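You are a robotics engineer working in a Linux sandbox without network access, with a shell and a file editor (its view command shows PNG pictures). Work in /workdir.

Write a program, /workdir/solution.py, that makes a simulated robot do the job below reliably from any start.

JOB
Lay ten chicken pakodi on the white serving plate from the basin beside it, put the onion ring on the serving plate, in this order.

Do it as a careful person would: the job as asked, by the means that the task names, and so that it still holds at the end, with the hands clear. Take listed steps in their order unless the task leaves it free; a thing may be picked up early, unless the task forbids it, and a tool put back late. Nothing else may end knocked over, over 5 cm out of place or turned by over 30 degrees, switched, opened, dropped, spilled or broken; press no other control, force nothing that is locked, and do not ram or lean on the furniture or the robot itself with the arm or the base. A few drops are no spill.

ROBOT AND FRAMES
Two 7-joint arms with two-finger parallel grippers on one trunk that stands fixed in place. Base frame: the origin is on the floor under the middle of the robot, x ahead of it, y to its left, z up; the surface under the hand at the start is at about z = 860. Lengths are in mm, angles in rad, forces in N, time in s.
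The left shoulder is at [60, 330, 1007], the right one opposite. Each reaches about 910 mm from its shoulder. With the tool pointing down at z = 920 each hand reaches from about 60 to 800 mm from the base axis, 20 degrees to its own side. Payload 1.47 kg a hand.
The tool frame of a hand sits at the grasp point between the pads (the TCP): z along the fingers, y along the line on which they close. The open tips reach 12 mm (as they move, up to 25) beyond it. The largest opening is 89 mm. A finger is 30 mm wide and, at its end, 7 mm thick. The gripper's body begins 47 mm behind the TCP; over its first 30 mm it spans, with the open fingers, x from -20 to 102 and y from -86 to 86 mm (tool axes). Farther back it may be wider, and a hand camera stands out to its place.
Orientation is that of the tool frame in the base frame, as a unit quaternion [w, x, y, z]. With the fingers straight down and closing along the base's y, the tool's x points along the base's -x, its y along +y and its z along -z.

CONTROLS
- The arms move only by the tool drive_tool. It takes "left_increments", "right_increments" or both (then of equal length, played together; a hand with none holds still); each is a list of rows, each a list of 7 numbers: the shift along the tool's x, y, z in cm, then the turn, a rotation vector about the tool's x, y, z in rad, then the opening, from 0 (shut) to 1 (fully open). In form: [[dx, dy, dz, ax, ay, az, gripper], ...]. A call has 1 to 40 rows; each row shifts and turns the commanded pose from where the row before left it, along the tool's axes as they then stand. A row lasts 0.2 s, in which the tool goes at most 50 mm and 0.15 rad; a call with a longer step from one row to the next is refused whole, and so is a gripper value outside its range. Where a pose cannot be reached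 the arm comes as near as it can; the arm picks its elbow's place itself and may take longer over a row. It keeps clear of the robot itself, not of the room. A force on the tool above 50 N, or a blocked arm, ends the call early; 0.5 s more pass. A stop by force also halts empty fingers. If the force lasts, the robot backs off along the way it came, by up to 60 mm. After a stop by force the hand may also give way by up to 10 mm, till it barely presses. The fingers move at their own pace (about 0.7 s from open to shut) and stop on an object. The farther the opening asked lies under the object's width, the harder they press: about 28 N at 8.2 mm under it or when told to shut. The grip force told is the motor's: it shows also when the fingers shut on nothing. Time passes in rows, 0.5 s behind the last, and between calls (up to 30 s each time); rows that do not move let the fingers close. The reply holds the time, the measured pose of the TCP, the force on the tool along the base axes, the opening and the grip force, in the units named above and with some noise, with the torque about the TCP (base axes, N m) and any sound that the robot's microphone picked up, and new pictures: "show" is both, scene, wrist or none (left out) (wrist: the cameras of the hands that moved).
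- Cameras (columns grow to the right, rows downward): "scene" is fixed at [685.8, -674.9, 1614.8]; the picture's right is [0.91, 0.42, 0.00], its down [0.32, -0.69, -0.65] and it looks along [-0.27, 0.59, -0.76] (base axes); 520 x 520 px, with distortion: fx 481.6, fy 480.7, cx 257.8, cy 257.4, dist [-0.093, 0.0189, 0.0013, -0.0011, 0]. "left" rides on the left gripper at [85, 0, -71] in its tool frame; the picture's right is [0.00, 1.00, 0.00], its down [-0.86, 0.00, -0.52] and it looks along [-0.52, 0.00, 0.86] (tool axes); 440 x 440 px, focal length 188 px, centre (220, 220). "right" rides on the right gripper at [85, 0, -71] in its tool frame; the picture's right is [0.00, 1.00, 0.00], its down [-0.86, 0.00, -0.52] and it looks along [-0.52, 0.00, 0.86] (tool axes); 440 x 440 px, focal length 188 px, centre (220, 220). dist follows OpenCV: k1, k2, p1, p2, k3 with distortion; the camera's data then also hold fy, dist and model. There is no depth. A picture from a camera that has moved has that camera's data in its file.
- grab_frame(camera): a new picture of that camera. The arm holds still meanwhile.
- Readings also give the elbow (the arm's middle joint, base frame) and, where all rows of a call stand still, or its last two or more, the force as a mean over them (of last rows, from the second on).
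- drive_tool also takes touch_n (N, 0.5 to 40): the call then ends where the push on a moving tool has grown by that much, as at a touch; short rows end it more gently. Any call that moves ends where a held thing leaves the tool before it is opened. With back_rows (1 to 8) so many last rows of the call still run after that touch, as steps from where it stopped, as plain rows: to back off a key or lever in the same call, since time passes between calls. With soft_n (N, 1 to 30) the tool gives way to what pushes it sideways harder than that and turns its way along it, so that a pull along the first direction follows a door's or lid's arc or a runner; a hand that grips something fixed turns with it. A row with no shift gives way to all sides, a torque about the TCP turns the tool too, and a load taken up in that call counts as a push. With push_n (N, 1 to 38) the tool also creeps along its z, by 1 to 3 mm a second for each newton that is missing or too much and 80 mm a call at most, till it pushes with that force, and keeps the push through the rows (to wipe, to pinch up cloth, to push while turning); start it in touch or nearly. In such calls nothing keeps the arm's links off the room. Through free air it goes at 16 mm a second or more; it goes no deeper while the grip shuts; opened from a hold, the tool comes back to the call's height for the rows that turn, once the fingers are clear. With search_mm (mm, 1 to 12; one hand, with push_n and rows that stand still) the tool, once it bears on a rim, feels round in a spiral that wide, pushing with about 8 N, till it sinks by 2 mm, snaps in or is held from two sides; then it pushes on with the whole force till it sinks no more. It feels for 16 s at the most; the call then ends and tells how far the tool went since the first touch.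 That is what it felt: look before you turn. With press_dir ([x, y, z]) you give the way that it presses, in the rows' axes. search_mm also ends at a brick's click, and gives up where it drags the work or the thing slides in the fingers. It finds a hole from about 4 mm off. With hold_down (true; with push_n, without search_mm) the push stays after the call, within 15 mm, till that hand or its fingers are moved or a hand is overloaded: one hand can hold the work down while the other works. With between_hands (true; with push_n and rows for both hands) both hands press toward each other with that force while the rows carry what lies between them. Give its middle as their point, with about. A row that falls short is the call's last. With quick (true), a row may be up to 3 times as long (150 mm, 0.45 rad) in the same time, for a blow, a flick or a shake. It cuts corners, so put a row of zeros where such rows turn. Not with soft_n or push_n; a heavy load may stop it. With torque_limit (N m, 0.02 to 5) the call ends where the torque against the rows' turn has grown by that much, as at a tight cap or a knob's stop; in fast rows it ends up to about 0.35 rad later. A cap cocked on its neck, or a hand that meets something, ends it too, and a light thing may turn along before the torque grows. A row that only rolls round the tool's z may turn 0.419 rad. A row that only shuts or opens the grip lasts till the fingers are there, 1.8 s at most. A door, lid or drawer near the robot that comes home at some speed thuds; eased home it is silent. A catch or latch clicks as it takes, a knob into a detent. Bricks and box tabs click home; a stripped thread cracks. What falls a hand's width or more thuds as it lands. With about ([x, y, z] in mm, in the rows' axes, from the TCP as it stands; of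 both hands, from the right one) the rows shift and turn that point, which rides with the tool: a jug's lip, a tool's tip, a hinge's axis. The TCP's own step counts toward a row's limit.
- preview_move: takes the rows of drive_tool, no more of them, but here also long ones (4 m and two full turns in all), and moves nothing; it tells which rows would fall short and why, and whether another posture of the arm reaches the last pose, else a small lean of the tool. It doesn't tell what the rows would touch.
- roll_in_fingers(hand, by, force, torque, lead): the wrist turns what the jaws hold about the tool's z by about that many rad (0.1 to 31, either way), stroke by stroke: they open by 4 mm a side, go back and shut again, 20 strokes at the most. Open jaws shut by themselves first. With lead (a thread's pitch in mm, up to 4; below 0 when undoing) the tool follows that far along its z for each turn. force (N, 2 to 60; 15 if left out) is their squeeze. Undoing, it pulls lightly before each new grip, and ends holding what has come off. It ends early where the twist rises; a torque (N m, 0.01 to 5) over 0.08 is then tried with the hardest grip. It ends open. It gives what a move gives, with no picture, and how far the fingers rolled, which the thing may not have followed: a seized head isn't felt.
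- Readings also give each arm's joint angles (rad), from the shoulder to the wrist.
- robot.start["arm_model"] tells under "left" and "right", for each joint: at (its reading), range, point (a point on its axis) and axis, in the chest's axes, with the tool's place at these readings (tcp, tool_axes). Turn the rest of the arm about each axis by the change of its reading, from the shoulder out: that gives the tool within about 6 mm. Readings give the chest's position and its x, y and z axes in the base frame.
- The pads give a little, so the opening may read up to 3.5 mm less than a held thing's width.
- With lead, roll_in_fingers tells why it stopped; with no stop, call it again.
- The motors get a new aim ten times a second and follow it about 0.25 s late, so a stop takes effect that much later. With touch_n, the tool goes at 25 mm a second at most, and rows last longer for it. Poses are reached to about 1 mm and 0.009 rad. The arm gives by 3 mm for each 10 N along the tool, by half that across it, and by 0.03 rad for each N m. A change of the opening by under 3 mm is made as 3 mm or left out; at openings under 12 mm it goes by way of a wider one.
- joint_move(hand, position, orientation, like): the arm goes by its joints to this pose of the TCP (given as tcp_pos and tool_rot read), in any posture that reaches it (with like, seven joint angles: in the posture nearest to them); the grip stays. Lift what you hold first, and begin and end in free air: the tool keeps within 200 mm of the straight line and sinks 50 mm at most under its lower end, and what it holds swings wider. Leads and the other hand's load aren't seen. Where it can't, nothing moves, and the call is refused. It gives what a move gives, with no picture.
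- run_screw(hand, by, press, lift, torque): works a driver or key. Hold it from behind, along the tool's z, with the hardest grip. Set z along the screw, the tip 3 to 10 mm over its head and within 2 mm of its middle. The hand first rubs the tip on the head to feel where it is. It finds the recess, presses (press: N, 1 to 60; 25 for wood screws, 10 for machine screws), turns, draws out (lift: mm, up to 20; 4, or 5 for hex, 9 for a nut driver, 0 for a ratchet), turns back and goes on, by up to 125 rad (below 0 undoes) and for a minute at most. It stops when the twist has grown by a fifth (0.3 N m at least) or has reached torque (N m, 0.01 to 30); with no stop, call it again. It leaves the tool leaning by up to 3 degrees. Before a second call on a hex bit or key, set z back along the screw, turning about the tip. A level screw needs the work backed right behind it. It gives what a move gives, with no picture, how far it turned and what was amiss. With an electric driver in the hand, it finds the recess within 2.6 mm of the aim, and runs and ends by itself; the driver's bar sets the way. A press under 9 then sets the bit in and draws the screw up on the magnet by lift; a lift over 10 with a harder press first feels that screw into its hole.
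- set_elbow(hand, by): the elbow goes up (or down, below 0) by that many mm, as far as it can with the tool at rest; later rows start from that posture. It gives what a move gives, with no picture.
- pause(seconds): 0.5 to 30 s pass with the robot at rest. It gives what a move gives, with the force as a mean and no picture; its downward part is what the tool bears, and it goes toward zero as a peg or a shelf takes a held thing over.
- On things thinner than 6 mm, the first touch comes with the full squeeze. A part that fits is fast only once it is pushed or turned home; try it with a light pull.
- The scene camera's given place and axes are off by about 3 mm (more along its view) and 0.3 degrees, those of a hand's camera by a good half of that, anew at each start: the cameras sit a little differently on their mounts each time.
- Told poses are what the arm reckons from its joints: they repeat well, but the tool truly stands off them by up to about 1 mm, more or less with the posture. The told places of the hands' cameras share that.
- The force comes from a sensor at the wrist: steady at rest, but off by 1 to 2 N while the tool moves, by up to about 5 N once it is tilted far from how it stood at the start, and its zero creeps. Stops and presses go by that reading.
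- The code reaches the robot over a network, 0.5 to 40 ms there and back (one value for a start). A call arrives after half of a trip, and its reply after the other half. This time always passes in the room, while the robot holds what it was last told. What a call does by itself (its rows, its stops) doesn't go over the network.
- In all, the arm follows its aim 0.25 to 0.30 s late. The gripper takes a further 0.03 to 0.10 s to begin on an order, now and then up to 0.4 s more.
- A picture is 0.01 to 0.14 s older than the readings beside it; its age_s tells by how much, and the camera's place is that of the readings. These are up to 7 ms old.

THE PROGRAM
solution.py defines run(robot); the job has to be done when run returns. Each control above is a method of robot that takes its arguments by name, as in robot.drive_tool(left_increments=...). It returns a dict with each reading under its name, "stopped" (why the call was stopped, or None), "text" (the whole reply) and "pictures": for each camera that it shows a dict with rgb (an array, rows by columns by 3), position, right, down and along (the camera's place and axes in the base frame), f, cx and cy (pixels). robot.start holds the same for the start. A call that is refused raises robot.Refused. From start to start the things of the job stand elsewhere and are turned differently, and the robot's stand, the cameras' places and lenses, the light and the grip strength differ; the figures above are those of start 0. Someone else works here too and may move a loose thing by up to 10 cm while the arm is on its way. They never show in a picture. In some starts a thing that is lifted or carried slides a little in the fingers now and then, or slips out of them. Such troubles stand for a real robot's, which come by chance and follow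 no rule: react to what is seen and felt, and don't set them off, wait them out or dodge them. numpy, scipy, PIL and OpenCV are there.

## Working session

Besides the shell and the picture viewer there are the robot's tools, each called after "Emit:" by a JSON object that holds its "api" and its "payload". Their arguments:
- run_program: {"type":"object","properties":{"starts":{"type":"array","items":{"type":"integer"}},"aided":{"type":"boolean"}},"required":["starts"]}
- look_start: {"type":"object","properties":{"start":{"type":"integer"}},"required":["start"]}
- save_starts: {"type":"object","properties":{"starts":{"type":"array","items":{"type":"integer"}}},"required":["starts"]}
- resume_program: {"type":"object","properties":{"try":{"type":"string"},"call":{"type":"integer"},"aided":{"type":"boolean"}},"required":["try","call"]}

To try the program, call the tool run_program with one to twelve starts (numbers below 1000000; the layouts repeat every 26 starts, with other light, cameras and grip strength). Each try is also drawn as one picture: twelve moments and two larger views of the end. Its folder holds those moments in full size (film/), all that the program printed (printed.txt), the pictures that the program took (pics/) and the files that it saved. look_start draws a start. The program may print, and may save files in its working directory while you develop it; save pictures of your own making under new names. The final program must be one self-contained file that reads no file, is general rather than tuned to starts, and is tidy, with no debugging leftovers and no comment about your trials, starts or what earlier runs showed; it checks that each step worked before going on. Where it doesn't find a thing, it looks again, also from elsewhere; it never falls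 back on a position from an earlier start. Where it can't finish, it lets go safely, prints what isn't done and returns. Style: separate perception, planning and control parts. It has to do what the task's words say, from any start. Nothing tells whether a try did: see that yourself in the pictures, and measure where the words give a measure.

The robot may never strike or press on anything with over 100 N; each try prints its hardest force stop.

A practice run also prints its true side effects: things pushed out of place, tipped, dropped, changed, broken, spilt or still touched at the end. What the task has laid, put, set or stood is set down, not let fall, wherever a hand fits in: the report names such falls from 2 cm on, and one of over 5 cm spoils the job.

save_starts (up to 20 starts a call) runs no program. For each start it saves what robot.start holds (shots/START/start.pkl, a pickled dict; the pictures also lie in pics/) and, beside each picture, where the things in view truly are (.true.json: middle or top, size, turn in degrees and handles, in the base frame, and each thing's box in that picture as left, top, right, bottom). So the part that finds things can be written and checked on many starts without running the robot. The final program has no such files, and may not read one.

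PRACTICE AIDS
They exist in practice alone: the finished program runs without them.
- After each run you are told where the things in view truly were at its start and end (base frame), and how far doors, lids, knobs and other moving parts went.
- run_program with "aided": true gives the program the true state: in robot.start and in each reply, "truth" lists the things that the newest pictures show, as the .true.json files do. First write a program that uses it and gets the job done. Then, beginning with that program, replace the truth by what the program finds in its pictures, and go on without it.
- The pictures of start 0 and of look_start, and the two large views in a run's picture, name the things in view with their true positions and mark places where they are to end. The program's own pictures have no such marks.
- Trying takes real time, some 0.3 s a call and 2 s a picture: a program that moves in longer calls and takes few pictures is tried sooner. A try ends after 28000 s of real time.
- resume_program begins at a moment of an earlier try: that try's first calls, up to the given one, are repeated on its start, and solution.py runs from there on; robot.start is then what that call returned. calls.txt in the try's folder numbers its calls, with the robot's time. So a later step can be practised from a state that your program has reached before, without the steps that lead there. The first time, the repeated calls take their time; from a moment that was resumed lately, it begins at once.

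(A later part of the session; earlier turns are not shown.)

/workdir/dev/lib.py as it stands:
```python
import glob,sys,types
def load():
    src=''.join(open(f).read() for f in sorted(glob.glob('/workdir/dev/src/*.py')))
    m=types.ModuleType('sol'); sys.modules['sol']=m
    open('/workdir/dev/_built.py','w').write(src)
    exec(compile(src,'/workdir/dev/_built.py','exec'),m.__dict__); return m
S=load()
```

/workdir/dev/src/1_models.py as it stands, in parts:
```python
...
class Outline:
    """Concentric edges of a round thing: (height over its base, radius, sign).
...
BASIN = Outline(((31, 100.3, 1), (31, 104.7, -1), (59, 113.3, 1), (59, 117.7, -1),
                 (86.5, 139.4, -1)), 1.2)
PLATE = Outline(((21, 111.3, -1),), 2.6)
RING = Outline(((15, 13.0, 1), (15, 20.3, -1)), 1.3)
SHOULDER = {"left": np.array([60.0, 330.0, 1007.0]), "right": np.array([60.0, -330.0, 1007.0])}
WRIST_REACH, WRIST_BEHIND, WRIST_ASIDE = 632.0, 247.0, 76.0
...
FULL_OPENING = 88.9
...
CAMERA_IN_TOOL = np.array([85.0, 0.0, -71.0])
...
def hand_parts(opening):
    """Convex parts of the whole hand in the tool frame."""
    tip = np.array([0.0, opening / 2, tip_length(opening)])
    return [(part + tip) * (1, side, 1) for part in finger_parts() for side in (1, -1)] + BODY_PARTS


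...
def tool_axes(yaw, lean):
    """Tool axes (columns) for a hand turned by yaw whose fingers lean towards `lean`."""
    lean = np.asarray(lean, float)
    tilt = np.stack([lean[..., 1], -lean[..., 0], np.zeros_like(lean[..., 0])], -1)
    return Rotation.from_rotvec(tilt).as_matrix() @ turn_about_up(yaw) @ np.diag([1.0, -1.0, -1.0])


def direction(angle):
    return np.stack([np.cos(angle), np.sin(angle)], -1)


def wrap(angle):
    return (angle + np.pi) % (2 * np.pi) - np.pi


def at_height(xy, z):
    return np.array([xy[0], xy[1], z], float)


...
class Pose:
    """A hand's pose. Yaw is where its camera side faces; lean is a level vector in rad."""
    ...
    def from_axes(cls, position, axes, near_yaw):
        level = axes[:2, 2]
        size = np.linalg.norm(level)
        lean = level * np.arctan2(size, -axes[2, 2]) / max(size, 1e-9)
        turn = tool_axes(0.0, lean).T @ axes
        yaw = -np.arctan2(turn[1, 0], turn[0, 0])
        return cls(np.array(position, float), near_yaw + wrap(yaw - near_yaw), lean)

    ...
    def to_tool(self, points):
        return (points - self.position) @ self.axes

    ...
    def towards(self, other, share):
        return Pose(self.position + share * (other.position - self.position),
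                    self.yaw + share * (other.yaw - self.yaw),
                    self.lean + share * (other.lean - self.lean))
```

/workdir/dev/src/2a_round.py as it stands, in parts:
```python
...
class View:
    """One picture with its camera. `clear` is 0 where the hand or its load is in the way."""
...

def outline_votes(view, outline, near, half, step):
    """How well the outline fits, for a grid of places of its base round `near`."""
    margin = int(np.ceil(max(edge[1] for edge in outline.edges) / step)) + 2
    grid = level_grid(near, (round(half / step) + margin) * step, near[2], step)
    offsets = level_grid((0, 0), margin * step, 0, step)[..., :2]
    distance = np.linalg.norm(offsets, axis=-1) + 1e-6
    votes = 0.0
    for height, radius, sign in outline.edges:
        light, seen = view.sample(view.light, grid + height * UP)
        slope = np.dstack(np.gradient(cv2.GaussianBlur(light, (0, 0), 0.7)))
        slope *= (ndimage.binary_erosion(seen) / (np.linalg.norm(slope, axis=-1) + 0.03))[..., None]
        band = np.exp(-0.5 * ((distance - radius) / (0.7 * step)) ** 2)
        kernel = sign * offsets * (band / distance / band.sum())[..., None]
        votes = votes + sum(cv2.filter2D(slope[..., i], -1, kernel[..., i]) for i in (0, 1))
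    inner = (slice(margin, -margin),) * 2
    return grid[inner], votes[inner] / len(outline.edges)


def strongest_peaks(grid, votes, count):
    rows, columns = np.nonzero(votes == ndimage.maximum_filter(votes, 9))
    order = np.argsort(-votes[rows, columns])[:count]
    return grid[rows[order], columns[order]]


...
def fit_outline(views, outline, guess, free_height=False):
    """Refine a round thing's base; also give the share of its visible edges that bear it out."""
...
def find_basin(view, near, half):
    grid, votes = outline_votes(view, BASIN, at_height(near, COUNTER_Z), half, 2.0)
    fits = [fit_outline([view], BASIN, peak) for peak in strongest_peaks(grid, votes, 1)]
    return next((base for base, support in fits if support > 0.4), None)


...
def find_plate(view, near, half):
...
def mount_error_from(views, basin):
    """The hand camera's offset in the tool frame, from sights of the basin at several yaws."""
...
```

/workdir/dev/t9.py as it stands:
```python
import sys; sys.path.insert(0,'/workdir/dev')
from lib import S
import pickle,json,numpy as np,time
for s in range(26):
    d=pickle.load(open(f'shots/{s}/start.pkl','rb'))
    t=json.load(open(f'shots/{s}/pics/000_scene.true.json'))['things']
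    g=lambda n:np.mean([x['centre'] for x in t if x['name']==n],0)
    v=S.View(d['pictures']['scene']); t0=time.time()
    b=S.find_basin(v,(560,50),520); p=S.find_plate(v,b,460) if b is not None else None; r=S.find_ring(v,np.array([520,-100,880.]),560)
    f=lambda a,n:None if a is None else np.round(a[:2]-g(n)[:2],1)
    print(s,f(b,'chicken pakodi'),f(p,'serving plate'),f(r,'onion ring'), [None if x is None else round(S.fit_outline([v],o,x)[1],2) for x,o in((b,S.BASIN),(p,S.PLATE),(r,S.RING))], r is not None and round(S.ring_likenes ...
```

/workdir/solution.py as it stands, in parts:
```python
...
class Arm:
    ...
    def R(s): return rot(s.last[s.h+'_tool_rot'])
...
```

```bash
cd /workdir/dev/src; python3 - <<'E'
s=open('2a_round.py').read()
s=s.replace('''    fits = [fit_outline([view], BASIN, peak) for peak in strongest_peaks(grid, votes, 1)]
    return next((base for base, support in fits if support > 0.4), None)
''','''    for peak in strongest_peaks(grid, votes, 3):
        base, support = fit_outline([view], BASIN, peak)
        if support > 0.5 or (support > 0.2 and fit_outline([view], BASIN_RIM, base)[1] > 0.65):
            return base
    return None
''')
open('2a_round.py','w').write(s)
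s=open('1_models.py').read()
s=s.replace('''PLATE = Outline''','''BASIN_RIM = Outline(BASIN.edges[-1:], 2.5)
PLATE = Outline''')
open('1_models.py','w').write(s)
E
cat > 3a_reach.py <<'E'
# ----------------------------------------------------------------------------
# Planning
# ----------------------------------------------------------------------------

def heading(side, position):
    offset = np.asarray(position)[..., :2] - SHOULDER[side][:2]
    return np.arctan2(offset[..., 1], offset[..., 0])


def reach_left(side, position, axes):
    """How much farther the wrist could stretch; below zero the pose is out of reach."""
    fingers = axes[..., 2]
    arm = position - WRIST_BEHIND * fingers - SHOULDER[side]
    along = (arm * fingers).sum(-1)
    across = np.linalg.norm(arm - along[..., None] * fingers, axis=-1)
    return WRIST_REACH - np.hypot(along, across - WRIST_ASIDE)


def in_reach(side, pose):
    return reach_left(side, pose.position, pose.axes) >= 0


def leaned_into_reach(side, pose):
    """The pose with its fingers leaned away from the shoulder as far as the reach demands."""
    away = direction(heading(side, pose.position))
    for _ in range(40):
        if in_reach(side, pose):
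            break
        pose = replace(pose, lean=pose.lean + 0.03 * away)
    return pose


def viewing_pose(side, camera, twist=0.0):
    """A pose that puts the hand's camera at `camera`, with what lies below it in clear sight."""
    yaw = heading(side, camera) + twist
    lean = 0.2 * direction(yaw)
    pose = Pose(camera - tool_axes(yaw, lean) @ CAMERA_IN_TOOL, yaw, lean)
    return leaned_into_reach(side, pose)


E
cat > 4_control.py <<'E'
# ----------------------------------------------------------------------------
# Control
# ----------------------------------------------------------------------------

class Trouble(Exception):
    """The job cannot go on."""


class Arm:
    """One arm. It keeps track of the commanded pose, from which all rows are counted."""

    ROW_SHIFT, ROW_TURN, MAX_ROWS = 42.0, 0.14, 40

    def __init__(self, robot, side):
        self.robot, self.side = robot, side
        self.reading = robot.start
        self.opening = FULL_OPENING
        self.mount_error = np.zeros(3)
        self.pose = self.measured(heading(side, robot.start[side + "_tcp_pos"]) + np.pi)
        twist = wrap(self.pose.yaw - heading(side, self.pose.position))
        self.pose = replace(self.pose, yaw=heading(side, self.pose.position) + twist)

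    def measured(self, near_yaw):
        w, x, y, z = self.reading[self.side + "_tool_rot"]
        axes = Rotation.from_quat([x, y, z, w]).as_matrix()
        return Pose.from_axes(self.reading[self.side + "_tcp_pos"], axes, near_yaw)

    @property
    def width(self):
        return self.reading[self.side + "_width"]

    @property
    def grip_force(self):
        return self.reading[self.side + "_gripper_force"]

    def steps(self, waypoints, row_shift):
        poses, start = [], self.pose
        for end in waypoints:
            turn = abs(end.yaw - start.yaw) + np.linalg.norm(end.lean - start.lean)
            count = int(np.ceil(max(np.linalg.norm(end.position - start.position) / row_shift,
                                    turn / self.ROW_TURN, 1e-6)))
            poses += [start.towards(end, (i + 1) / count) for i in range(count)]
            start = end
        return poses

    def row(self, start, end):
        turn = Rotation.from_matrix(start.axes.T @ end.axes).as_rotvec()
        return [*(start.to_tool(end.position) / 10).tolist(), *turn.tolist(), self.opening / FULL_OPENING]

    def drive(self, poses, **options):
        """Play one call's rows; tell whether the hand arrived at the last pose."""
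        rows = [self.row(start, end) for start, end in zip([self.pose] + poses, poses)]
        self.reading = self.robot.drive_tool(**{self.side + "_increments": rows}, **options)
        goal = poses[-1]
        nearest = min(poses, key=lambda pose: np.linalg.norm(pose.position - self.reading[self.side + "_tcp_pos"]))
        actual = self.measured(nearest.yaw)
        turn = Rotation.from_matrix(goal.axes.T @ actual.axes).magnitude()
        arrived = (not self.reading["stopped"] and turn < 0.05
                   and np.linalg.norm(actual.position - goal.position) < 5.0)
        self.pose = goal.towards(self.measured(goal.yaw), 0.35) if arrived else actual
        return arrived

    def move(self, *waypoints, opening=None, row_shift=ROW_SHIFT, **options):
        """Go through the waypoints on straight lines; tell whether the hand arrived."""
        if opening is not None:
            self.opening = float(np.clip(opening, 0.0, FULL_OPENING))
        poses = self.steps(waypoints, row_shift)
        return all(self.drive(poses[i:i + self.MAX_ROWS], **options)
                   for i in range(0, len(poses), self.MAX_ROWS))

    def set_opening(self, opening):
        self.move(self.pose, opening=opening)

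    def look(self, load=()):
        """A picture from the hand's camera; `load` lists convex parts held in the hand."""
        picture = self.robot.grab_frame(camera=self.side)["pictures"][self.side]
        return View(picture, self.measured(self.pose.yaw), hand_parts(self.width) + list(load), self.mount_error)


E
cat > ../rec.py <<'E'


# ---- development only: record everything ----
import pickle as _pk, time as _tm
class _Rec:
    def __init__(s, robot):
        s.r=robot; s.start=robot.start; s.Refused=robot.Refused; s.log=[('start',{},robot.start)]
    def __getattr__(s, name):
        f=getattr(s.r,name)
        def g(**kw):
            out=f(**kw); s.log.append((name,kw,out)); return out
        return g
_run=run
def run(robot):
    r=_Rec(robot); t=_tm.time()
    try: _run(r)
    finally:
        _pk.dump(r.log,open('log.pkl','wb')); print('real time %.0f'%(_tm.time()-t))
E
cat > ../collect.py <<'E'
def run(robot):
    L=Arm(robot,'left'); R=Arm(robot,'right'); out={}
    scene=View(robot.start['pictures']['scene'])
    b=find_basin(scene,(560,50),520); p=find_plate(scene,b,460)
    print(R.move(replace(R.pose,position=np.array([290,-380,1150.]))))
    L.pose=replace(L.pose,yaw=heading('left',L.pose.position)+(L.pose.yaw-heading('left',L.pose.position))%(2*np.pi))
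    out['cal']=[]
    for tw in (1.4,-1.4,0):
        print(L.move(viewing_pose('left',at_height(b,1090),tw)),L.reading['left_joint angles']); v=L.look(); out['cal'].append(v)
        b=find_basin(v,b,130); print(b,fit_outline([v],BASIN,b,True))
    L.mount_error=mount_error_from(out['cal'],b); print('mount',L.mount_error)
    out['basin']=[]
    h=heading('left',b)
    for a,r in ((0,0),(0,40),(2.1,40),(-2.1,40)):
        print(L.move(viewing_pose('left',at_height(b[:2]+r*direction(h+a),1066))),L.reading['left_joint angles']); v=L.look(); out['basin'].append(v)
        print(fit_outline([v],BASIN,b,True))
    L.move(viewing_pose('left',at_height(p,1085))); v=L.look(); out['plate']=v; print(find_plate(v,p,130))
    import pickle
    pickle.dump({k:[x.__dict__|{'pose':x.pose.__dict__} for x in (v if isinstance(v,list) else [v])] for k,v in out.items()},open('views.pkl','wb'))
E
cd /workdir; python3 dev/t9.py | grep -c None; cat dev/src/*.py dev/collect.py dev/rec.py > solution.py
```

```text
1
```

Emit:
{"api": "run_program", "payload": {"starts": [1,2,10,12,19,21,22,24], "aided": true}}

```text
start 1: the program crashed; ended at 0 s after 0 calls; force stops 0; side effects: none; picture: runs/006_start1/film.png
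truly, at the start (base frame, mm): serving plate middle [670.0, 200.0, 871.0], turned -90.0 degrees; chicken pakodi middle [698.0, -115.0, 877.0], turned 43.0 degrees; chicken pakodi middle [641.0, -34.0, 875.0], turned -157.0 degrees; chicken pakodi middle [590.0, -106.0, 875.0], turned -50.0 degrees; chicken pakodi middle [673.0, -60.0, 876.0], turned 155.0 degrees; chicken pakodi middle [592.0, -40.0, 876.0], turned -117.0 degrees; chicken pakodi middle [643.0, -116.0, 873.0], turned -9.0 degrees; chicken pakodi middle [629.0, -8.0, 885.0], turned -156.0 degrees; chicken pakodi middle [601.0, -140.0, 879.0], turned 1.0 degrees; chicken pakodi middle [676.0, -94.0, 883.0], turned 55.0 degrees; chicken pakodi middle [617.0, -99.0, 875.0], turned 61.0 degrees; chicken pakodi middle [669.0, -149.0, 880.0], turned 21.0 degrees; chicken pakodi middle [695.0, -35.0, 883.0], turned 135.0 degrees; onion ring middle [514.0, -416.0, 887.0], turned -87.0 degrees; onion slice middle [562.0, -311.0, 882.0], turned -131.0 degrees; onion slice middle [586.0, -342.0, 882.0], turned -91.0 degrees
truly, at the end (base frame, mm): serving plate middle [670.0, 200.0, 871.0], turned -90.0 degrees; chicken pakodi middle [698.0, -115.0, 877.0], turned 43.0 degrees; chicken pakodi middle [641.0, -34.0, 875.0], turned -157.0 degrees; chicken pakodi middle [590.0, -106.0, 875.0], turned -50.0 degrees; chicken pakodi middle [673.0, -60.0, 876.0], turned 155.0 degrees; chicken pakodi middle [592.0, -40.0, 876.0], turned -117.0 degrees; chicken pakodi middle [643.0, -116.0, 873.0], turned -9.0 degrees; chicken pakodi middle [629.0, -8.0, 885.0], turned -156.0 degrees; chicken pakodi middle [601.0, -140.0, 879.0], turned 1.0 degrees; chicken pakodi middle [676.0, -94.0, 883.0], turned 55.0 degrees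; chicken pakodi middle [617.0, -99.0, 875.0], turned 61.0 degrees; chicken pakodi middle [669.0, -149.0, 880.0], turned 21.0 degrees; chicken pakodi middle [695.0, -35.0, 883.0], turned 135.0 degrees; onion ring middle [514.0, -416.0, 887.0], turned -87.0 degrees; onion slice middle [562.0, -311.0, 882.0], turned -131.0 degrees; onion slice middle [586.0, -342.0, 882.0], turned -91.0 degrees
real time 1
Traceback (most recent call last):
  File "solution.py", line 486, in run
    try: _run(r)
         ~~~~^^^
  File "solution.py", line 455, in run
    b=find_basin(scene,(560,50),520); p=find_plate(scene,b,460)
                                        ~~~~~~~~~~^^^^^^^^^^^^^
  File "solution.py", line 297, in find_plate
    grid, votes = outline_votes(view, PLATE, at_height(near, COUNTER_Z), half, 2.0)
                                             ~~~~~~~~~^^^^^^^^^^^^^^^^^
  File "solution.py", line 106, in at_height
    return np.array([xy[0], xy[1], z], float)
                     ~~^^^
TypeError: 'NoneType' object is not subscriptable

start 2: the program crashed; ended at 5 s after 3 calls; force stops 0; side effects: none; picture: runs/006_start2/film.png
truly, at the start (base frame, mm): serving plate middle [620.0, 300.0, 871.0], turned -90.0 degrees; chicken pakodi middle [694.0, -11.0, 877.0], turned 44.0 degrees; chicken pakodi middle [635.0, 68.0, 875.0], turned -155.0 degrees; chicken pakodi middle [585.0, -5.0, 875.0], turned -48.0 degrees; chicken pakodi middle [667.0, 43.0, 876.0], turned 157.0 degrees; chicken pakodi middle [585.0, 61.0, 876.0], turned -116.0 degrees; chicken pakodi middle [639.0, -13.0, 873.0], turned -7.0 degrees; chicken pakodi middle [621.0, 95.0, 885.0], turned -155.0 degrees; chicken pakodi middle [597.0, -38.0, 879.0], turned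 2.0 degrees; chicken pakodi middle [671.0, 9.0, 883.0], turned 57.0 degrees; chicken pakodi middle [612.0, 3.0, 875.0], turned 63.0 degrees; chicken pakodi middle [665.0, -45.0, 880.0], turned 22.0 degrees; chicken pakodi middle [688.0, 69.0, 883.0], turned 136.0 degrees; onion ring middle [445.0, -315.0, 887.0], turned -94.0 degrees; onion slice middle [506.0, -217.0, 882.0], turned -138.0 degrees; onion slice middle [526.0, -251.0, 882.0], turned -99.0 degrees
truly, at the end (base frame, mm): serving plate middle [620.0, 300.0, 871.0], turned -90.0 degrees; chicken pakodi middle [694.0, -11.0, 877.0], turned 44.0 degrees; chicken pakodi middle [635.0, 68.0, 875.0], turned -155.0 degrees; chicken pakodi middle [585.0, -5.0, 875.0], turned -48.0 degrees; chicken pakodi middle [667.0, 43.0, 876.0], turned 157.0 degrees; chicken pakodi middle [585.0, 61.0, 876.0], turned -116.0 degrees; chicken pakodi middle [639.0, -13.0, 873.0], turned -7.0 degrees; chicken pakodi middle [621.0, 95.0, 885.0], turned -155.0 degrees; chicken pakodi middle [597.0, -38.0, 879.0], turned 2.0 degrees; chicken pakodi middle [671.0, 9.0, 883.0], turned 57.0 degrees; chicken pakodi middle [612.0, 3.0, 875.0], turned 63.0 degrees; chicken pakodi middle [665.0, -45.0, 880.0], turned 22.0 degrees; chicken pakodi middle [688.0, 69.0, 883.0], turned 136.0 degrees; onion ring middle [445.0, -315.0, 887.0], turned -94.0 degrees; pakodi basin middle [636.0, 23.0, 904.0], turned -87.0 degrees; middle table drawer middle [428.0, 20.0, 743.0], slid to 0.0 (shut 0.0, open 330.0)
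truly, parts that move: middle table drawer slides from 0 (shut) to 330 (open) mm: 0 at the start, 0 to 0 on the way, 0 at the end
True
False [2.885, -1.417, -0.85, 1.503, -1.539, 2.351, -3.056]
None (array(nan), 0.0)
real time 12
Traceback (most recent call last):
  File "solution.py", line 486, in run
    try: _run(r)
         ~~~~^^^
  File "solution.py", line 460, in run
    print(L.move(viewing_pose('left',at_height(b,1090),tw)),L.reading['left_joint angles']); v=L.look(); out['cal'].append(v)
                                     ~~~~~~~~~^^^^^^^^
  File "solution.py", line 106, in at_height
    return np.array([xy[0], xy[1], z], float)
                     ~~^^^
TypeError: 'NoneType' object is not subscriptable

start 10: the program crashed; ended at 6 s after 3 calls; force stops 0; side effects: none; picture: runs/006_start10/film.png
truly, at the start (base frame, mm): serving plate middle [686.0, 204.0, 871.0], turned -86.0 degrees; chicken pakodi middle [718.0, -123.0, 877.0], turned 37.0 degrees; chicken pakodi middle [669.0, -37.0, 875.0], turned -163.0 degrees; chicken pakodi middle [611.0, -103.0, 875.0], turned -56.0 degrees; chicken pakodi middle [698.0, -66.0, 876.0], turned 150.0 degrees; chicken pakodi middle [619.0, -37.0, 876.0], turned -123.0 degrees; chicken pakodi middle [663.0, -118.0, 873.0], turned -14.0 degrees; chicken pakodi middle [659.0, -9.0, 885.0], turned -162.0 degrees; chicken pakodi middle [618.0, -138.0, 879.0], turned -5.0 degrees; chicken pakodi middle [698.0, -100.0, 883.0], turned 49.0 degrees; chicken pakodi middle [638.0, -98.0, 875.0], turned 55.0 degrees; chicken pakodi middle [685.0, -153.0, 880.0], turned 15.0 degrees; chicken pakodi middle [723.0, -43.0, 883.0], turned 129.0 degrees; onion ring middle [502.0, -422.0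, 887.0], turned -108.0 degrees; onion slice middle [585.0, -341.0, 882.0], turned -152.0 degrees; onion slice middle [596.0, -380.0, 882.0], turned -113.0 degrees
truly, at the end (base frame, mm): serving plate middle [686.0, 204.0, 871.0], turned -86.0 degrees; chicken pakodi middle [718.0, -123.0, 877.0], turned 37.0 degrees; chicken pakodi middle [669.0, -37.0, 875.0], turned -163.0 degrees; chicken pakodi middle [611.0, -103.0, 875.0], turned -56.0 degrees; chicken pakodi middle [698.0, -66.0, 876.0], turned 150.0 degrees; chicken pakodi middle [619.0, -37.0, 876.0], turned -123.0 degrees; chicken pakodi middle [663.0, -118.0, 873.0], turned -14.0 degrees; chicken pakodi middle [659.0, -9.0, 885.0], turned -162.0 degrees; chicken pakodi middle [618.0, -138.0, 879.0], turned -5.0 degrees; chicken pakodi middle [698.0, -100.0, 883.0], turned 49.0 degrees; chicken pakodi middle [638.0, -98.0, 875.0], turned 55.0 degrees; chicken pakodi middle [685.0, -153.0, 880.0], turned 15.0 degrees; chicken pakodi middle [723.0, -43.0, 883.0], turned 129.0 degrees; onion ring middle [502.0, -422.0, 887.0], turned -108.0 degrees; pakodi basin middle [665.0, -81.0, 904.0], turned -94.0 degrees; middle table drawer middle [478.0, -80.0, 743.0], slid to 0.0 (shut 0.0, open 330.0)
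truly, parts that move: middle table drawer slides from 0 (shut) to 330 (open) mm: 0 at the start, 0 to 0 on the way, 0 at the end
True
False [2.974, -1.417, -0.939, 1.552, -1.607, 2.166, -3.061]
None (array(nan), 0.0)
real time 11
Traceback (most recent call last):
  File "solution.py", line 486, in run
    try: _run(r)
         ~~~~^^^
  File "solution.py", line 460, in run
    print(L.move(viewing_pose('left',at_height(b,1090),tw)),L.reading['left_joint angles']); v=L.look(); out['cal'].append(v)
                                     ~~~~~~~~~^^^^^^^^
  File "solution.py", line 106, in at_height
    return np.array([xy[0], xy[1], z], float)
                     ~~^^^
TypeError: 'NoneType' object is not subscriptable

start 12: the program crashed; ended at 6 s after 3 calls; force stops 0; side effects: none; picture: runs/006_start12/film.png
truly, at the start (base frame, mm): serving plate middle [644.0, 411.0, 871.0], turned -83.0 degrees; chicken pakodi middle [710.0, 77.0, 877.0], turned 38.0 degrees; chicken pakodi middle [660.0, 163.0, 875.0], turned -162.0 degrees; chicken pakodi middle [603.0, 95.0, 875.0], turned -54.0 degrees; chicken pakodi middle [689.0, 134.0, 876.0], turned 151.0 degrees; chicken pakodi middle [610.0, 161.0, 876.0], turned -122.0 degrees; chicken pakodi middle [656.0, 81.0, 873.0], turned -13.0 degrees; chicken pakodi middle [650.0, 190.0, 885.0], turned -161.0 degrees; chicken pakodi middle [611.0, 61.0, 879.0], turned -4.0 degrees; chicken pakodi middle [690.0, 100.0, 883.0], turned 50.0 degrees; chicken pakodi middle [630.0, 101.0, 875.0], turned 56.0 degrees; chicken pakodi middle [679.0, 46.0, 880.0], turned 16.0 degrees; chicken pakodi middle [714.0, 158.0, 883.0], turned 130.0 degrees; onion ring middle [533.0, -254.0, 887.0],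 turned -88.0 degrees; onion slice middle [583.0, -150.0, 882.0], turned -132.0 degrees; onion slice middle [607.0, -182.0, 882.0], turned -93.0 degrees
truly, at the end (base frame, mm): serving plate middle [644.0, 411.0, 871.0], turned -83.0 degrees; chicken pakodi middle [710.0, 77.0, 877.0], turned 38.0 degrees; chicken pakodi middle [660.0, 163.0, 875.0], turned -162.0 degrees; chicken pakodi middle [603.0, 95.0, 875.0], turned -54.0 degrees; chicken pakodi middle [689.0, 134.0, 876.0], turned 151.0 degrees; chicken pakodi middle [610.0, 161.0, 876.0], turned -122.0 degrees; chicken pakodi middle [656.0, 81.0, 873.0], turned -13.0 degrees; chicken pakodi middle [650.0, 190.0, 885.0], turned -161.0 degrees; chicken pakodi middle [611.0, 61.0, 879.0], turned -4.0 degrees; chicken pakodi middle [690.0, 100.0, 883.0], turned 50.0 degrees; chicken pakodi middle [630.0, 101.0, 875.0], turned 56.0 degrees; chicken pakodi middle [679.0, 46.0, 880.0], turned 16.0 degrees; chicken pakodi middle [714.0, 158.0, 883.0], turned 130.0 degrees; onion ring middle [533.0, -254.0, 887.0], turned -88.0 degrees; pakodi basin middle [657.0, 118.0, 904.0], turned -93.0 degrees; middle table drawer middle [428.0, 120.0, 743.0], slid to 0.0 (shut 0.0, open 330.0)
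truly, parts that move: middle table drawer slides from 0 (shut) to 330 (open) mm: 0 at the start, 0 to 0 on the way, 0 at the end
True
False [2.751, -1.566, -0.724, 1.674, -1.567, 2.489, -3.058]
None (array(nan), 0.0)
real time 10
Traceback (most recent call last):
  File "solution.py", line 486, in run
    try: _run(r)
         ~~~~^^^
  File "solution.py", line 460, in run
    print(L.move(viewing_pose('left',at_height(b,1090),tw)),L.reading['left_joint angles']); v=L.look(); out['cal'].append(v)
                                     ~~~~~~~~~^^^^^^^^
  File "solution.py", line 106, in at_height
    return np.array([xy[0], xy[1], z], float)
                     ~~^^^
TypeError: 'NoneType' object is not subscriptable

start 19: the program crashed; ended at 6 s after 3 calls; force stops 0; side effects: none; picture: runs/006_start19/film.png
truly, at the start (base frame, mm): serving plate middle [619.0, 392.0, 871.0], turned -92.0 degrees; chicken pakodi middle [655.0, 73.0, 877.0], turned 45.0 degrees; chicken pakodi middle [595.0, 152.0, 875.0], turned -154.0 degrees; chicken pakodi middle [546.0, 78.0, 875.0], turned -47.0 degrees; chicken pakodi middle [627.0, 128.0, 876.0], turned 158.0 degrees; chicken pakodi middle [545.0, 144.0, 876.0], turned -115.0 degrees; chicken pakodi middle [600.0, 71.0, 873.0], turned -6.0 degrees; chicken pakodi middle [581.0, 178.0, 885.0], turned -154.0 degrees; chicken pakodi middle [558.0, 45.0, 879.0], turned 3.0 degrees; chicken pakodi middle [632.0, 94.0, 883.0], turned 58.0 degrees; chicken pakodi middle [573.0, 87.0, 875.0], turned 63.0 degrees; chicken pakodi middle [627.0, 39.0, 880.0], turned 23.0 degrees; chicken pakodi middle [648.0, 153.0, 883.0], turned 137.0 degrees; onion ring middle [487.0, -233.0, 887.0], turned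 -90.0 degrees; onion slice middle [540.0, -130.0, 882.0], turned -134.0 degrees; onion slice middle [563.0, -163.0, 882.0], turned -94.0 degrees
truly, at the end (base frame, mm): serving plate middle [619.0, 392.0, 871.0], turned -92.0 degrees; chicken pakodi middle [655.0, 73.0, 877.0], turned 45.0 degrees; chicken pakodi middle [595.0, 152.0, 875.0], turned -154.0 degrees; chicken pakodi middle [546.0, 78.0, 875.0], turned -47.0 degrees; chicken pakodi middle [627.0, 128.0, 876.0], turned 158.0 degrees; chicken pakodi middle [545.0, 144.0, 876.0], turned -115.0 degrees; chicken pakodi middle [600.0, 71.0, 873.0], turned -6.0 degrees; chicken pakodi middle [581.0, 178.0, 885.0], turned -154.0 degrees; chicken pakodi middle [558.0, 45.0, 879.0], turned 3.0 degrees; chicken pakodi middle [632.0, 94.0, 883.0], turned 58.0 degrees; chicken pakodi middle [573.0, 87.0, 875.0], turned 63.0 degrees; chicken pakodi middle [627.0, 39.0, 880.0], turned 23.0 degrees; chicken pakodi middle [648.0, 153.0, 883.0], turned 137.0 degrees; onion ring middle [487.0, -233.0, 887.0], turned -90.0 degrees; pakodi basin middle [597.0, 107.0, 904.0], turned -86.0 degrees; middle table drawer middle [428.0, 120.0, 743.0], slid to 0.0 (shut 0.0, open 330.0)
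truly, parts that move: middle table drawer slides from 0 (shut) to 330 (open) mm: 0 at the start, 0 to 0 on the way, 0 at the end
True
False [2.749, -1.581, -0.738, 1.765, -1.501, 2.475, -3.06]
None (array(nan), 0.0)
real time 10
Traceback (most recent call last):
  File "solution.py", line 486, in run
    try: _run(r)
         ~~~~^^^
  File "solution.py", line 460, in run
    print(L.move(viewing_pose('left',at_height(b,1090),tw)),L.reading['left_joint angles']); v=L.look(); out['cal'].append(v)
                                     ~~~~~~~~~^^^^^^^^
  File "solution.py", line 106, in at_height
    return np.array([xy[0], xy[1], z], float)
                     ~~^^^
TypeError: 'NoneType' object is not subscriptable

start 21: the program crashed; ended at 6 s after 3 calls; force stops 0; side effects: none; picture: runs/006_start21/film.png
truly, at the start (base frame, mm): serving plate middle [620.0, 400.0, 871.0], turned -90.0 degrees; chicken pakodi middle [696.0, 83.0, 877.0], turned 43.0 degrees; chicken pakodi middle [640.0, 165.0, 875.0], turned -157.0 degrees; chicken pakodi middle [588.0, 93.0, 875.0], turned -50.0 degrees; chicken pakodi middle [671.0, 139.0, 876.0], turned 155.0 degrees; chicken pakodi middle [590.0, 159.0, 876.0], turned -117.0 degrees; chicken pakodi middle [641.0, 83.0, 873.0], turned -9.0 degrees; chicken pakodi middle [627.0, 191.0, 885.0], turned -157.0 degrees; chicken pakodi middle [599.0, 59.0, 879.0], turned 0.0 degrees; chicken pakodi middle [674.0, 105.0, 883.0], turned 55.0 degrees; chicken pakodi middle [615.0, 101.0, 875.0], turned 61.0 degrees; chicken pakodi middle [667.0, 50.0, 880.0], turned 21.0 degrees; chicken pakodi middle [693.0, 164.0, 883.0], turned 134.0 degrees; onion ring middle [499.0, -231.0, 887.0], turned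 -95.0 degrees; onion slice middle [561.0, -133.0, 882.0], turned -139.0 degrees; pakodi basin middle [640.0, 120.0, 904.0], turned -88.0 degrees
truly, at the end (base frame, mm): serving plate middle [620.0, 400.0, 871.0], turned -90.0 degrees; chicken pakodi middle [696.0, 83.0, 877.0], turned 43.0 degrees; chicken pakodi middle [640.0, 165.0, 875.0], turned -157.0 degrees; chicken pakodi middle [588.0, 93.0, 875.0], turned -50.0 degrees; chicken pakodi middle [671.0, 139.0, 876.0], turned 155.0 degrees; chicken pakodi middle [590.0, 159.0, 876.0], turned -117.0 degrees; chicken pakodi middle [641.0, 83.0, 873.0], turned -9.0 degrees; chicken pakodi middle [627.0, 191.0, 885.0], turned -157.0 degrees; chicken pakodi middle [599.0, 59.0, 879.0], turned 0.0 degrees; chicken pakodi middle [674.0, 105.0, 883.0], turned 55.0 degrees; chicken pakodi middle [615.0, 101.0, 875.0], turned 61.0 degrees; chicken pakodi middle [667.0, 50.0, 880.0], turned 21.0 degrees; chicken pakodi middle [693.0, 164.0, 883.0], turned 134.0 degrees; onion ring middle [499.0, -231.0, 887.0], turned -95.0 degrees; pakodi basin middle [640.0, 120.0, 904.0], turned -88.0 degrees; middle table drawer middle [428.0, 120.0, 743.0], slid to 0.0 (shut 0.0, open 330.0)
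truly, parts that move: middle table drawer slides from 0 (shut) to 330 (open) mm: 0 at the start, 0 to 0 on the way, 0 at the end
True
False [2.791, -1.585, -0.719, 1.662, -1.597, 2.494, -3.061]
None (array(nan), 0.0)
real time 13
Traceback (most recent call last):
  File "solution.py", line 486, in run
    try: _run(r)
         ~~~~^^^
  File "solution.py", line 460, in run
    print(L.move(viewing_pose('left',at_height(b,1090),tw)),L.reading['left_joint angles']); v=L.look(); out['cal'].append(v)
                                     ~~~~~~~~~^^^^^^^^
  File "solution.py", line 106, in at_height
    return np.array([xy[0], xy[1], z], float)
                     ~~^^^
TypeError: 'NoneType' object is not subscriptable

start 22: the program crashed; ended at 6 s after 3 calls; force stops 0; side effects: none; picture: runs/006_start22/film.png
truly, at the start (base frame, mm): serving plate middle [636.0, 330.0, 871.0], turned -64.0 degrees; chicken pakodi middle [703.0, -28.0, 877.0], turned 38.0 degrees; chicken pakodi middle [654.0, 58.0, 875.0], turned -162.0 degrees; chicken pakodi middle [596.0, -9.0, 875.0], turned -55.0 degrees; chicken pakodi middle [683.0, 29.0, 876.0], turned 150.0 degrees; chicken pakodi middle [603.0, 56.0, 876.0], turned -122.0 degrees; chicken pakodi middle [649.0, -23.0, 873.0], turned -14.0 degrees; chicken pakodi middle [643.0, 85.0, 885.0], turned -161.0 degrees; chicken pakodi middle [604.0, -44.0, 879.0], turned -4.0 degrees; chicken pakodi middle [683.0, -5.0, 883.0], turned 50.0 degrees; chicken pakodi middle [623.0, -4.0, 875.0], turned 56.0 degrees; chicken pakodi middle [671.0, -59.0, 880.0], turned 16.0 degrees; chicken pakodi middle [707.0, 52.0, 883.0], turned 130.0 degrees; onion ring middle [463.0, -334.0, 887.0], turned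 -101.0 degrees; onion slice middle [535.0, -243.0, 882.0], turned -145.0 degrees; onion slice middle [551.0, -280.0, 882.0], turned -105.0 degrees
truly, at the end (base frame, mm): serving plate middle [636.0, 330.0, 871.0], turned -64.0 degrees; chicken pakodi middle [703.0, -28.0, 877.0], turned 38.0 degrees; chicken pakodi middle [654.0, 58.0, 875.0], turned -162.0 degrees; chicken pakodi middle [596.0, -9.0, 875.0], turned -55.0 degrees; chicken pakodi middle [683.0, 29.0, 876.0], turned 150.0 degrees; chicken pakodi middle [603.0, 56.0, 876.0], turned -122.0 degrees; chicken pakodi middle [649.0, -23.0, 873.0], turned -14.0 degrees; chicken pakodi middle [643.0, 85.0, 885.0], turned -161.0 degrees; chicken pakodi middle [604.0, -44.0, 879.0], turned -4.0 degrees; chicken pakodi middle [683.0, -5.0, 883.0], turned 50.0 degrees; chicken pakodi middle [623.0, -4.0, 875.0], turned 56.0 degrees; chicken pakodi middle [671.0, -59.0, 880.0], turned 16.0 degrees; chicken pakodi middle [707.0, 52.0, 883.0], turned 130.0 degrees; onion ring middle [463.0, -334.0, 887.0], turned -101.0 degrees; pakodi basin middle [650.0, 13.0, 904.0], turned -93.0 degrees; middle table drawer middle [428.0, 20.0, 743.0], slid to 0.0 (shut 0.0, open 330.0)
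truly, parts that move: middle table drawer slides from 0 (shut) to 330 (open) mm: 0 at the start, 0 to 0 on the way, 0 at the end
True
False [2.953, -1.429, -0.888, 1.51, -1.562, 2.318, -3.056]
None (array(nan), 0.0)
real time 11
Traceback (most recent call last):
  File "solution.py", line 486, in run
    try: _run(r)
         ~~~~^^^
  File "solution.py", line 460, in run
    print(L.move(viewing_pose('left',at_height(b,1090),tw)),L.reading['left_joint angles']); v=L.look(); out['cal'].append(v)
                                     ~~~~~~~~~^^^^^^^^
  File "solution.py", line 106, in at_height
    return np.array([xy[0], xy[1], z], float)
                     ~~^^^
TypeError: 'NoneType' object is not subscriptable

start 24: the program crashed; ended at 6 s after 3 calls; force stops 0; side effects: none; picture: runs/006_start24/film.png
truly, at the start (base frame, mm): serving plate middle [670.0, 400.0, 871.0], turned -90.0 degrees; chicken pakodi middle [733.0, 62.0, 877.0], turned 37.0 degrees; chicken pakodi middle [685.0, 148.0, 875.0], turned -163.0 degrees; chicken pakodi middle [627.0, 83.0, 875.0], turned -56.0 degrees; chicken pakodi middle [714.0, 119.0, 876.0], turned 149.0 degrees; chicken pakodi middle [635.0, 148.0, 876.0], turned -123.0 degrees; chicken pakodi middle [679.0, 67.0, 873.0], turned -15.0 degrees; chicken pakodi middle [676.0, 176.0, 885.0], turned -163.0 degrees; chicken pakodi middle [634.0, 48.0, 879.0], turned -6.0 degrees; chicken pakodi middle [714.0, 85.0, 883.0], turned 49.0 degrees; chicken pakodi middle [654.0, 87.0, 875.0], turned 55.0 degrees; chicken pakodi middle [701.0, 32.0, 880.0], turned 15.0 degrees; chicken pakodi middle [739.0, 142.0, 883.0], turned 128.0 degrees; onion ring middle [556.0, -251.0, 887.0], turned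 -81.0 degrees; onion slice middle [593.0, -142.0, 882.0], turned -125.0 degrees; onion slice middle [621.0, -171.0, 882.0], turned -86.0 degrees
truly, at the end (base frame, mm): serving plate middle [670.0, 400.0, 871.0], turned -90.0 degrees; chicken pakodi middle [733.0, 62.0, 877.0], turned 37.0 degrees; chicken pakodi middle [685.0, 148.0, 875.0], turned -163.0 degrees; chicken pakodi middle [627.0, 83.0, 875.0], turned -56.0 degrees; chicken pakodi middle [714.0, 119.0, 876.0], turned 149.0 degrees; chicken pakodi middle [635.0, 148.0, 876.0], turned -123.0 degrees; chicken pakodi middle [679.0, 67.0, 873.0], turned -15.0 degrees; chicken pakodi middle [676.0, 176.0, 885.0], turned -163.0 degrees; chicken pakodi middle [634.0, 48.0, 879.0], turned -6.0 degrees; chicken pakodi middle [714.0, 85.0, 883.0], turned 49.0 degrees; chicken pakodi middle [654.0, 87.0, 875.0], turned 55.0 degrees; chicken pakodi middle [701.0, 32.0, 880.0], turned 15.0 degrees; chicken pakodi middle [739.0, 142.0, 883.0], turned 128.0 degrees; onion ring middle [556.0, -251.0, 887.0], turned -81.0 degrees; pakodi basin middle [681.0, 104.0, 904.0], turned -94.0 degrees; middle table drawer middle [478.0, 120.0, 743.0], slid to 0.0 (shut 0.0, open 330.0)
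truly, parts that move: middle table drawer slides from 0 (shut) to 330 (open) mm: 0 at the start, 0 to 0 on the way, 0 at the end
True
False [2.88, -1.492, -0.703, 1.56, -1.593, 2.517, -3.06]
None (array(nan), 0.0)
real time 14
Traceback (most recent call last):
  File "solution.py", line 486, in run
    try: _run(r)
         ~~~~^^^
  File "solution.py", line 460, in run
    print(L.move(viewing_pose('left',at_height(b,1090),tw)),L.reading['left_joint angles']); v=L.look(); out['cal'].append(v)
                                     ~~~~~~~~~^^^^^^^^
  File "solution.py", line 106, in at_height
    return np.array([xy[0], xy[1], z], float)
                     ~~^^^
TypeError: 'NoneType' object is not subscriptable
```

```bash
cd /workdir; cat > dev/t10.py <<'E'
import sys; sys.path.insert(0,'/workdir/dev')
from lib import S
import pickle,json,numpy as np,time
for s in range(26):
    d=pickle.load(open(f'shots/{s}/start.pkl','rb'))
    t=json.load(open(f'shots/{s}/pics/000_scene.true.json'))['things']
    c=np.mean([x['centre'] for x in t if x['name']=='chicken pakodi'],0)
    v=S.View(d['pictures']['scene'])
    g,vo=S.outline_votes(v,S.BASIN,np.array([560,50,860.]),520,2.0)
    o=[]
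    for pk in S.strongest_peaks(g,vo,3):
        b,su=S.fit_outline([v],S.BASIN,pk); o.append((int(np.linalg.norm(b[:2]-c[:2])),round(float(vo[(g==pk).all(-1)][0]),2),round(float(su),2),round(float(S.fit_outline([v],S.BASIN_RIM,b)[1]),2)))
    print(s,o)
E
python3 dev/t10.py
```

```text
0 [(6, 0.25, 0.41, 0.89), (283, 0.09, 0.1, 0.19), (23, 0.09, 0.15, 0.4)]
1 [(6, 0.15, 0.17, 0.82), (37, 0.09, 0.16, 0.23), (220, 0.08, 0.14, 0.21)]
2 [(2, 0.57, 0.5, 1.0), (29, 0.1, 0.19, 0.34), (218, 0.1, 0.16, 0.44)]
3 [(7, 0.59, 0.76, 1.0), (222, 0.09, 0.2, 0.54), (34, 0.09, 0.19, 0.39)]
4 [(2, 0.29, 0.5, 0.99), (271, 0.09, 0.09, 0.26), (307, 0.07, 0.18, 0.4)]
5 [(5, 0.21, 0.33, 0.85), (242, 0.08, 0.2, 0.33), (264, 0.08, 0.11, 0.21)]
6 [(3, 0.25, 0.27, 0.99), (31, 0.1, 0.15, 0.25), (239, 0.07, 0.1, 0.32)]
7 [(9, 0.54, 0.68, 1.0), (47, 0.09, 0.16, 0.3), (291, 0.08, 0.08, 0.2)]
8 [(6, 0.23, 0.29, 0.9), (565, 0.08, 0.28, 0.43), (554, 0.07, 0.07, 0.23)]
9 [(6, 0.33, 0.51, 0.99), (402, 0.1, 0.05, 0.33), (284, 0.09, 0.1, 0.22)]
10 [(0, 0.28, 0.42, 0.85), (26, 0.08, 0.18, 0.26), (347, 0.08, 0.12, 0.17)]
11 [(5, 0.56, 0.63, 1.0), (55, 0.1, 0.17, 0.29), (56, 0.08, 0.18, 0.32)]
12 [(7, 0.62, 0.55, 1.0), (519, 0.13, 0.31, 0.3), (38, 0.1, 0.18, 0.39)]
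13 [(7, 0.21, 0.21, 0.92), (537, 0.09, 0.32, 0.47), (267, 0.08, 0.11, 0.18)]
14 [(5, 0.52, 0.77, 1.0), (32, 0.09, 0.19, 0.45), (24, 0.07, 0.21, 0.33)]
15 [(0, 0.67, 0.85, 1.0), (33, 0.11, 0.19, 0.39), (66, 0.08, 0.13, 0.27)]
16 [(3, 0.47, 0.51, 1.0), (57, 0.08, 0.14, 0.28), (290, 0.08, 0.08, 0.2)]
17 [(18, 0.62, 0.75, 1.0), (29, 0.11, 0.19, 0.29), (49, 0.08, 0.15, 0.32)]
18 [(5, 0.17, 0.26, 0.84), (25, 0.09, 0.16, 0.3), (37, 0.09, 0.15, 0.19)]
19 [(10, 0.5, 0.55, 1.0), (558, 0.1, 0.34, 0.51), (374, 0.1, 0.1, 0.36)]
20 [(4, 0.25, 0.21, 1.0), (289, 0.09, 0.09, 0.14), (32, 0.08, 0.16, 0.21)]
21 [(9, 0.59, 0.31, 1.0), (530, 0.13, 0.33, 0.17), (729, 0.08, 0.06, 0.14)]
22 [(2, 0.21, 0.2, 0.94), (51, 0.08, 0.16, 0.31), (311, 0.08, 0.1, 0.27)]
23 [(9, 0.64, 0.62, 1.0), (27, 0.11, 0.19, 0.33), (32, 0.1, 0.18, 0.36)]
24 [(4, 0.42, 0.6, 0.97), (537, 0.08, 0.09, 0.26), (44, 0.08, 0.21, 0.34)]
25 [(9, 0.63, 0.63, 1.0), (528, 0.11, 0.34, 0.13), (21, 0.1, 0.2, 0.32)]
```

```bash
cd /workdir; python3 - <<'E'
s=open('dev/src/2a_round.py').read()
s=s.replace("(support > 0.2 and fit_outline([view], BASIN_RIM, base)[1] > 0.65)","(support > 0.12 and fit_outline([view], BASIN_RIM, base)[1] > 0.68)")
s=s.replace('''    grid, votes = outline_votes(view, BASIN, at_height(near, COUNTER_Z), half, 2.0)
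''','''    near = at_height(near, COUNTER_Z)
    grid, votes = outline_votes(view, BASIN, near, half)
    votes += 0.3 * outline_votes(view, BASIN_RIM, near, half)[1]
''')
s=s.replace("def outline_votes(view, outline, near, half, step):","def outline_votes(view, outline, near, half, step=2.0):").replace("half, 2.0)","half)")
open('dev/src/2a_round.py','w').write(s)
s=open('dev/src/4_control.py').read()
a=s.index('        self.pose = self.measured(heading'); b=s.index('    def measured')
s=s[:a]+'''        model = robot.start["arm_model"][side]
        twist = model["at"][6] * np.sign(model["axis"][6][2])
        self.pose = self.measured(heading(side, robot.start[side + "_tcp_pos"]) + twist)

'''+s[b:]
open('dev/src/4_control.py','w').write(s)
s=open('dev/collect.py').read()
s=''.join(l for l in s.splitlines(True) if 'L.pose=replace' not in l)
s=s.replace('(1.4,-1.4,0)','(-1.4,1.4,0)').replace(",L.reading['left_joint angles']","")
open('dev/collect.py','w').write(s)
E
python3 dev/t9.py | grep -c None; cat dev/src/*.py dev/collect.py dev/rec.py > solution.py
```

```text
0
```

Emit:
{"api": "run_program", "payload": {"starts": [1], "aided": true}}

```text
start 1: the program crashed; ended at 6 s after 3 calls; force stops 0; side effects: none; picture: runs/007_start1/film.png
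truly, at the start (base frame, mm): serving plate middle [670.0, 200.0, 871.0], turned -90.0 degrees; chicken pakodi middle [698.0, -115.0, 877.0], turned 43.0 degrees; chicken pakodi middle [641.0, -34.0, 875.0], turned -157.0 degrees; chicken pakodi middle [590.0, -106.0, 875.0], turned -50.0 degrees; chicken pakodi middle [673.0, -60.0, 876.0], turned 155.0 degrees; chicken pakodi middle [592.0, -40.0, 876.0], turned -117.0 degrees; chicken pakodi middle [643.0, -116.0, 873.0], turned -9.0 degrees; chicken pakodi middle [629.0, -8.0, 885.0], turned -156.0 degrees; chicken pakodi middle [601.0, -140.0, 879.0], turned 1.0 degrees; chicken pakodi middle [676.0, -94.0, 883.0], turned 55.0 degrees; chicken pakodi middle [617.0, -99.0, 875.0], turned 61.0 degrees; chicken pakodi middle [669.0, -149.0, 880.0], turned 21.0 degrees; chicken pakodi middle [695.0, -35.0, 883.0], turned 135.0 degrees; onion ring middle [514.0, -416.0, 887.0], turned -87.0 degrees; onion slice middle [562.0, -311.0, 882.0], turned -131.0 degrees; onion slice middle [586.0, -342.0, 882.0], turned -91.0 degrees
truly, at the end (base frame, mm): serving plate middle [670.0, 200.0, 871.0], turned -90.0 degrees; chicken pakodi middle [698.0, -115.0, 877.0], turned 43.0 degrees; chicken pakodi middle [641.0, -34.0, 875.0], turned -157.0 degrees; chicken pakodi middle [590.0, -106.0, 875.0], turned -50.0 degrees; chicken pakodi middle [673.0, -60.0, 876.0], turned 155.0 degrees; chicken pakodi middle [592.0, -40.0, 876.0], turned -117.0 degrees; chicken pakodi middle [643.0, -116.0, 873.0], turned -9.0 degrees; chicken pakodi middle [629.0, -8.0, 885.0], turned -156.0 degrees; chicken pakodi middle [601.0, -140.0, 879.0], turned 1.0 degrees; chicken pakodi middle [676.0, -94.0, 883.0], turned 55.0 degrees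; chicken pakodi middle [617.0, -99.0, 875.0], turned 61.0 degrees; chicken pakodi middle [669.0, -149.0, 880.0], turned 21.0 degrees; chicken pakodi middle [695.0, -35.0, 883.0], turned 135.0 degrees; onion ring middle [514.0, -416.0, 887.0], turned -87.0 degrees; pakodi basin middle [642.0, -79.0, 904.0], turned -88.0 degrees; flour tin middle [980.0, -30.0, 910.0], turned -90.0 degrees
True
True
None (array(nan), 0.0)
real time 11
Traceback (most recent call last):
  File "solution.py", line 487, in run
    try: _run(r)
         ~~~~^^^
  File "solution.py", line 461, in run
    print(L.move(viewing_pose('left',at_height(b,1090),tw))); v=L.look(); out['cal'].append(v)
                                     ~~~~~~~~~^^^^^^^^
  File "solution.py", line 106, in at_height
    return np.array([xy[0], xy[1], z], float)
                     ~~^^^
TypeError: 'NoneType' object is not subscriptable
```

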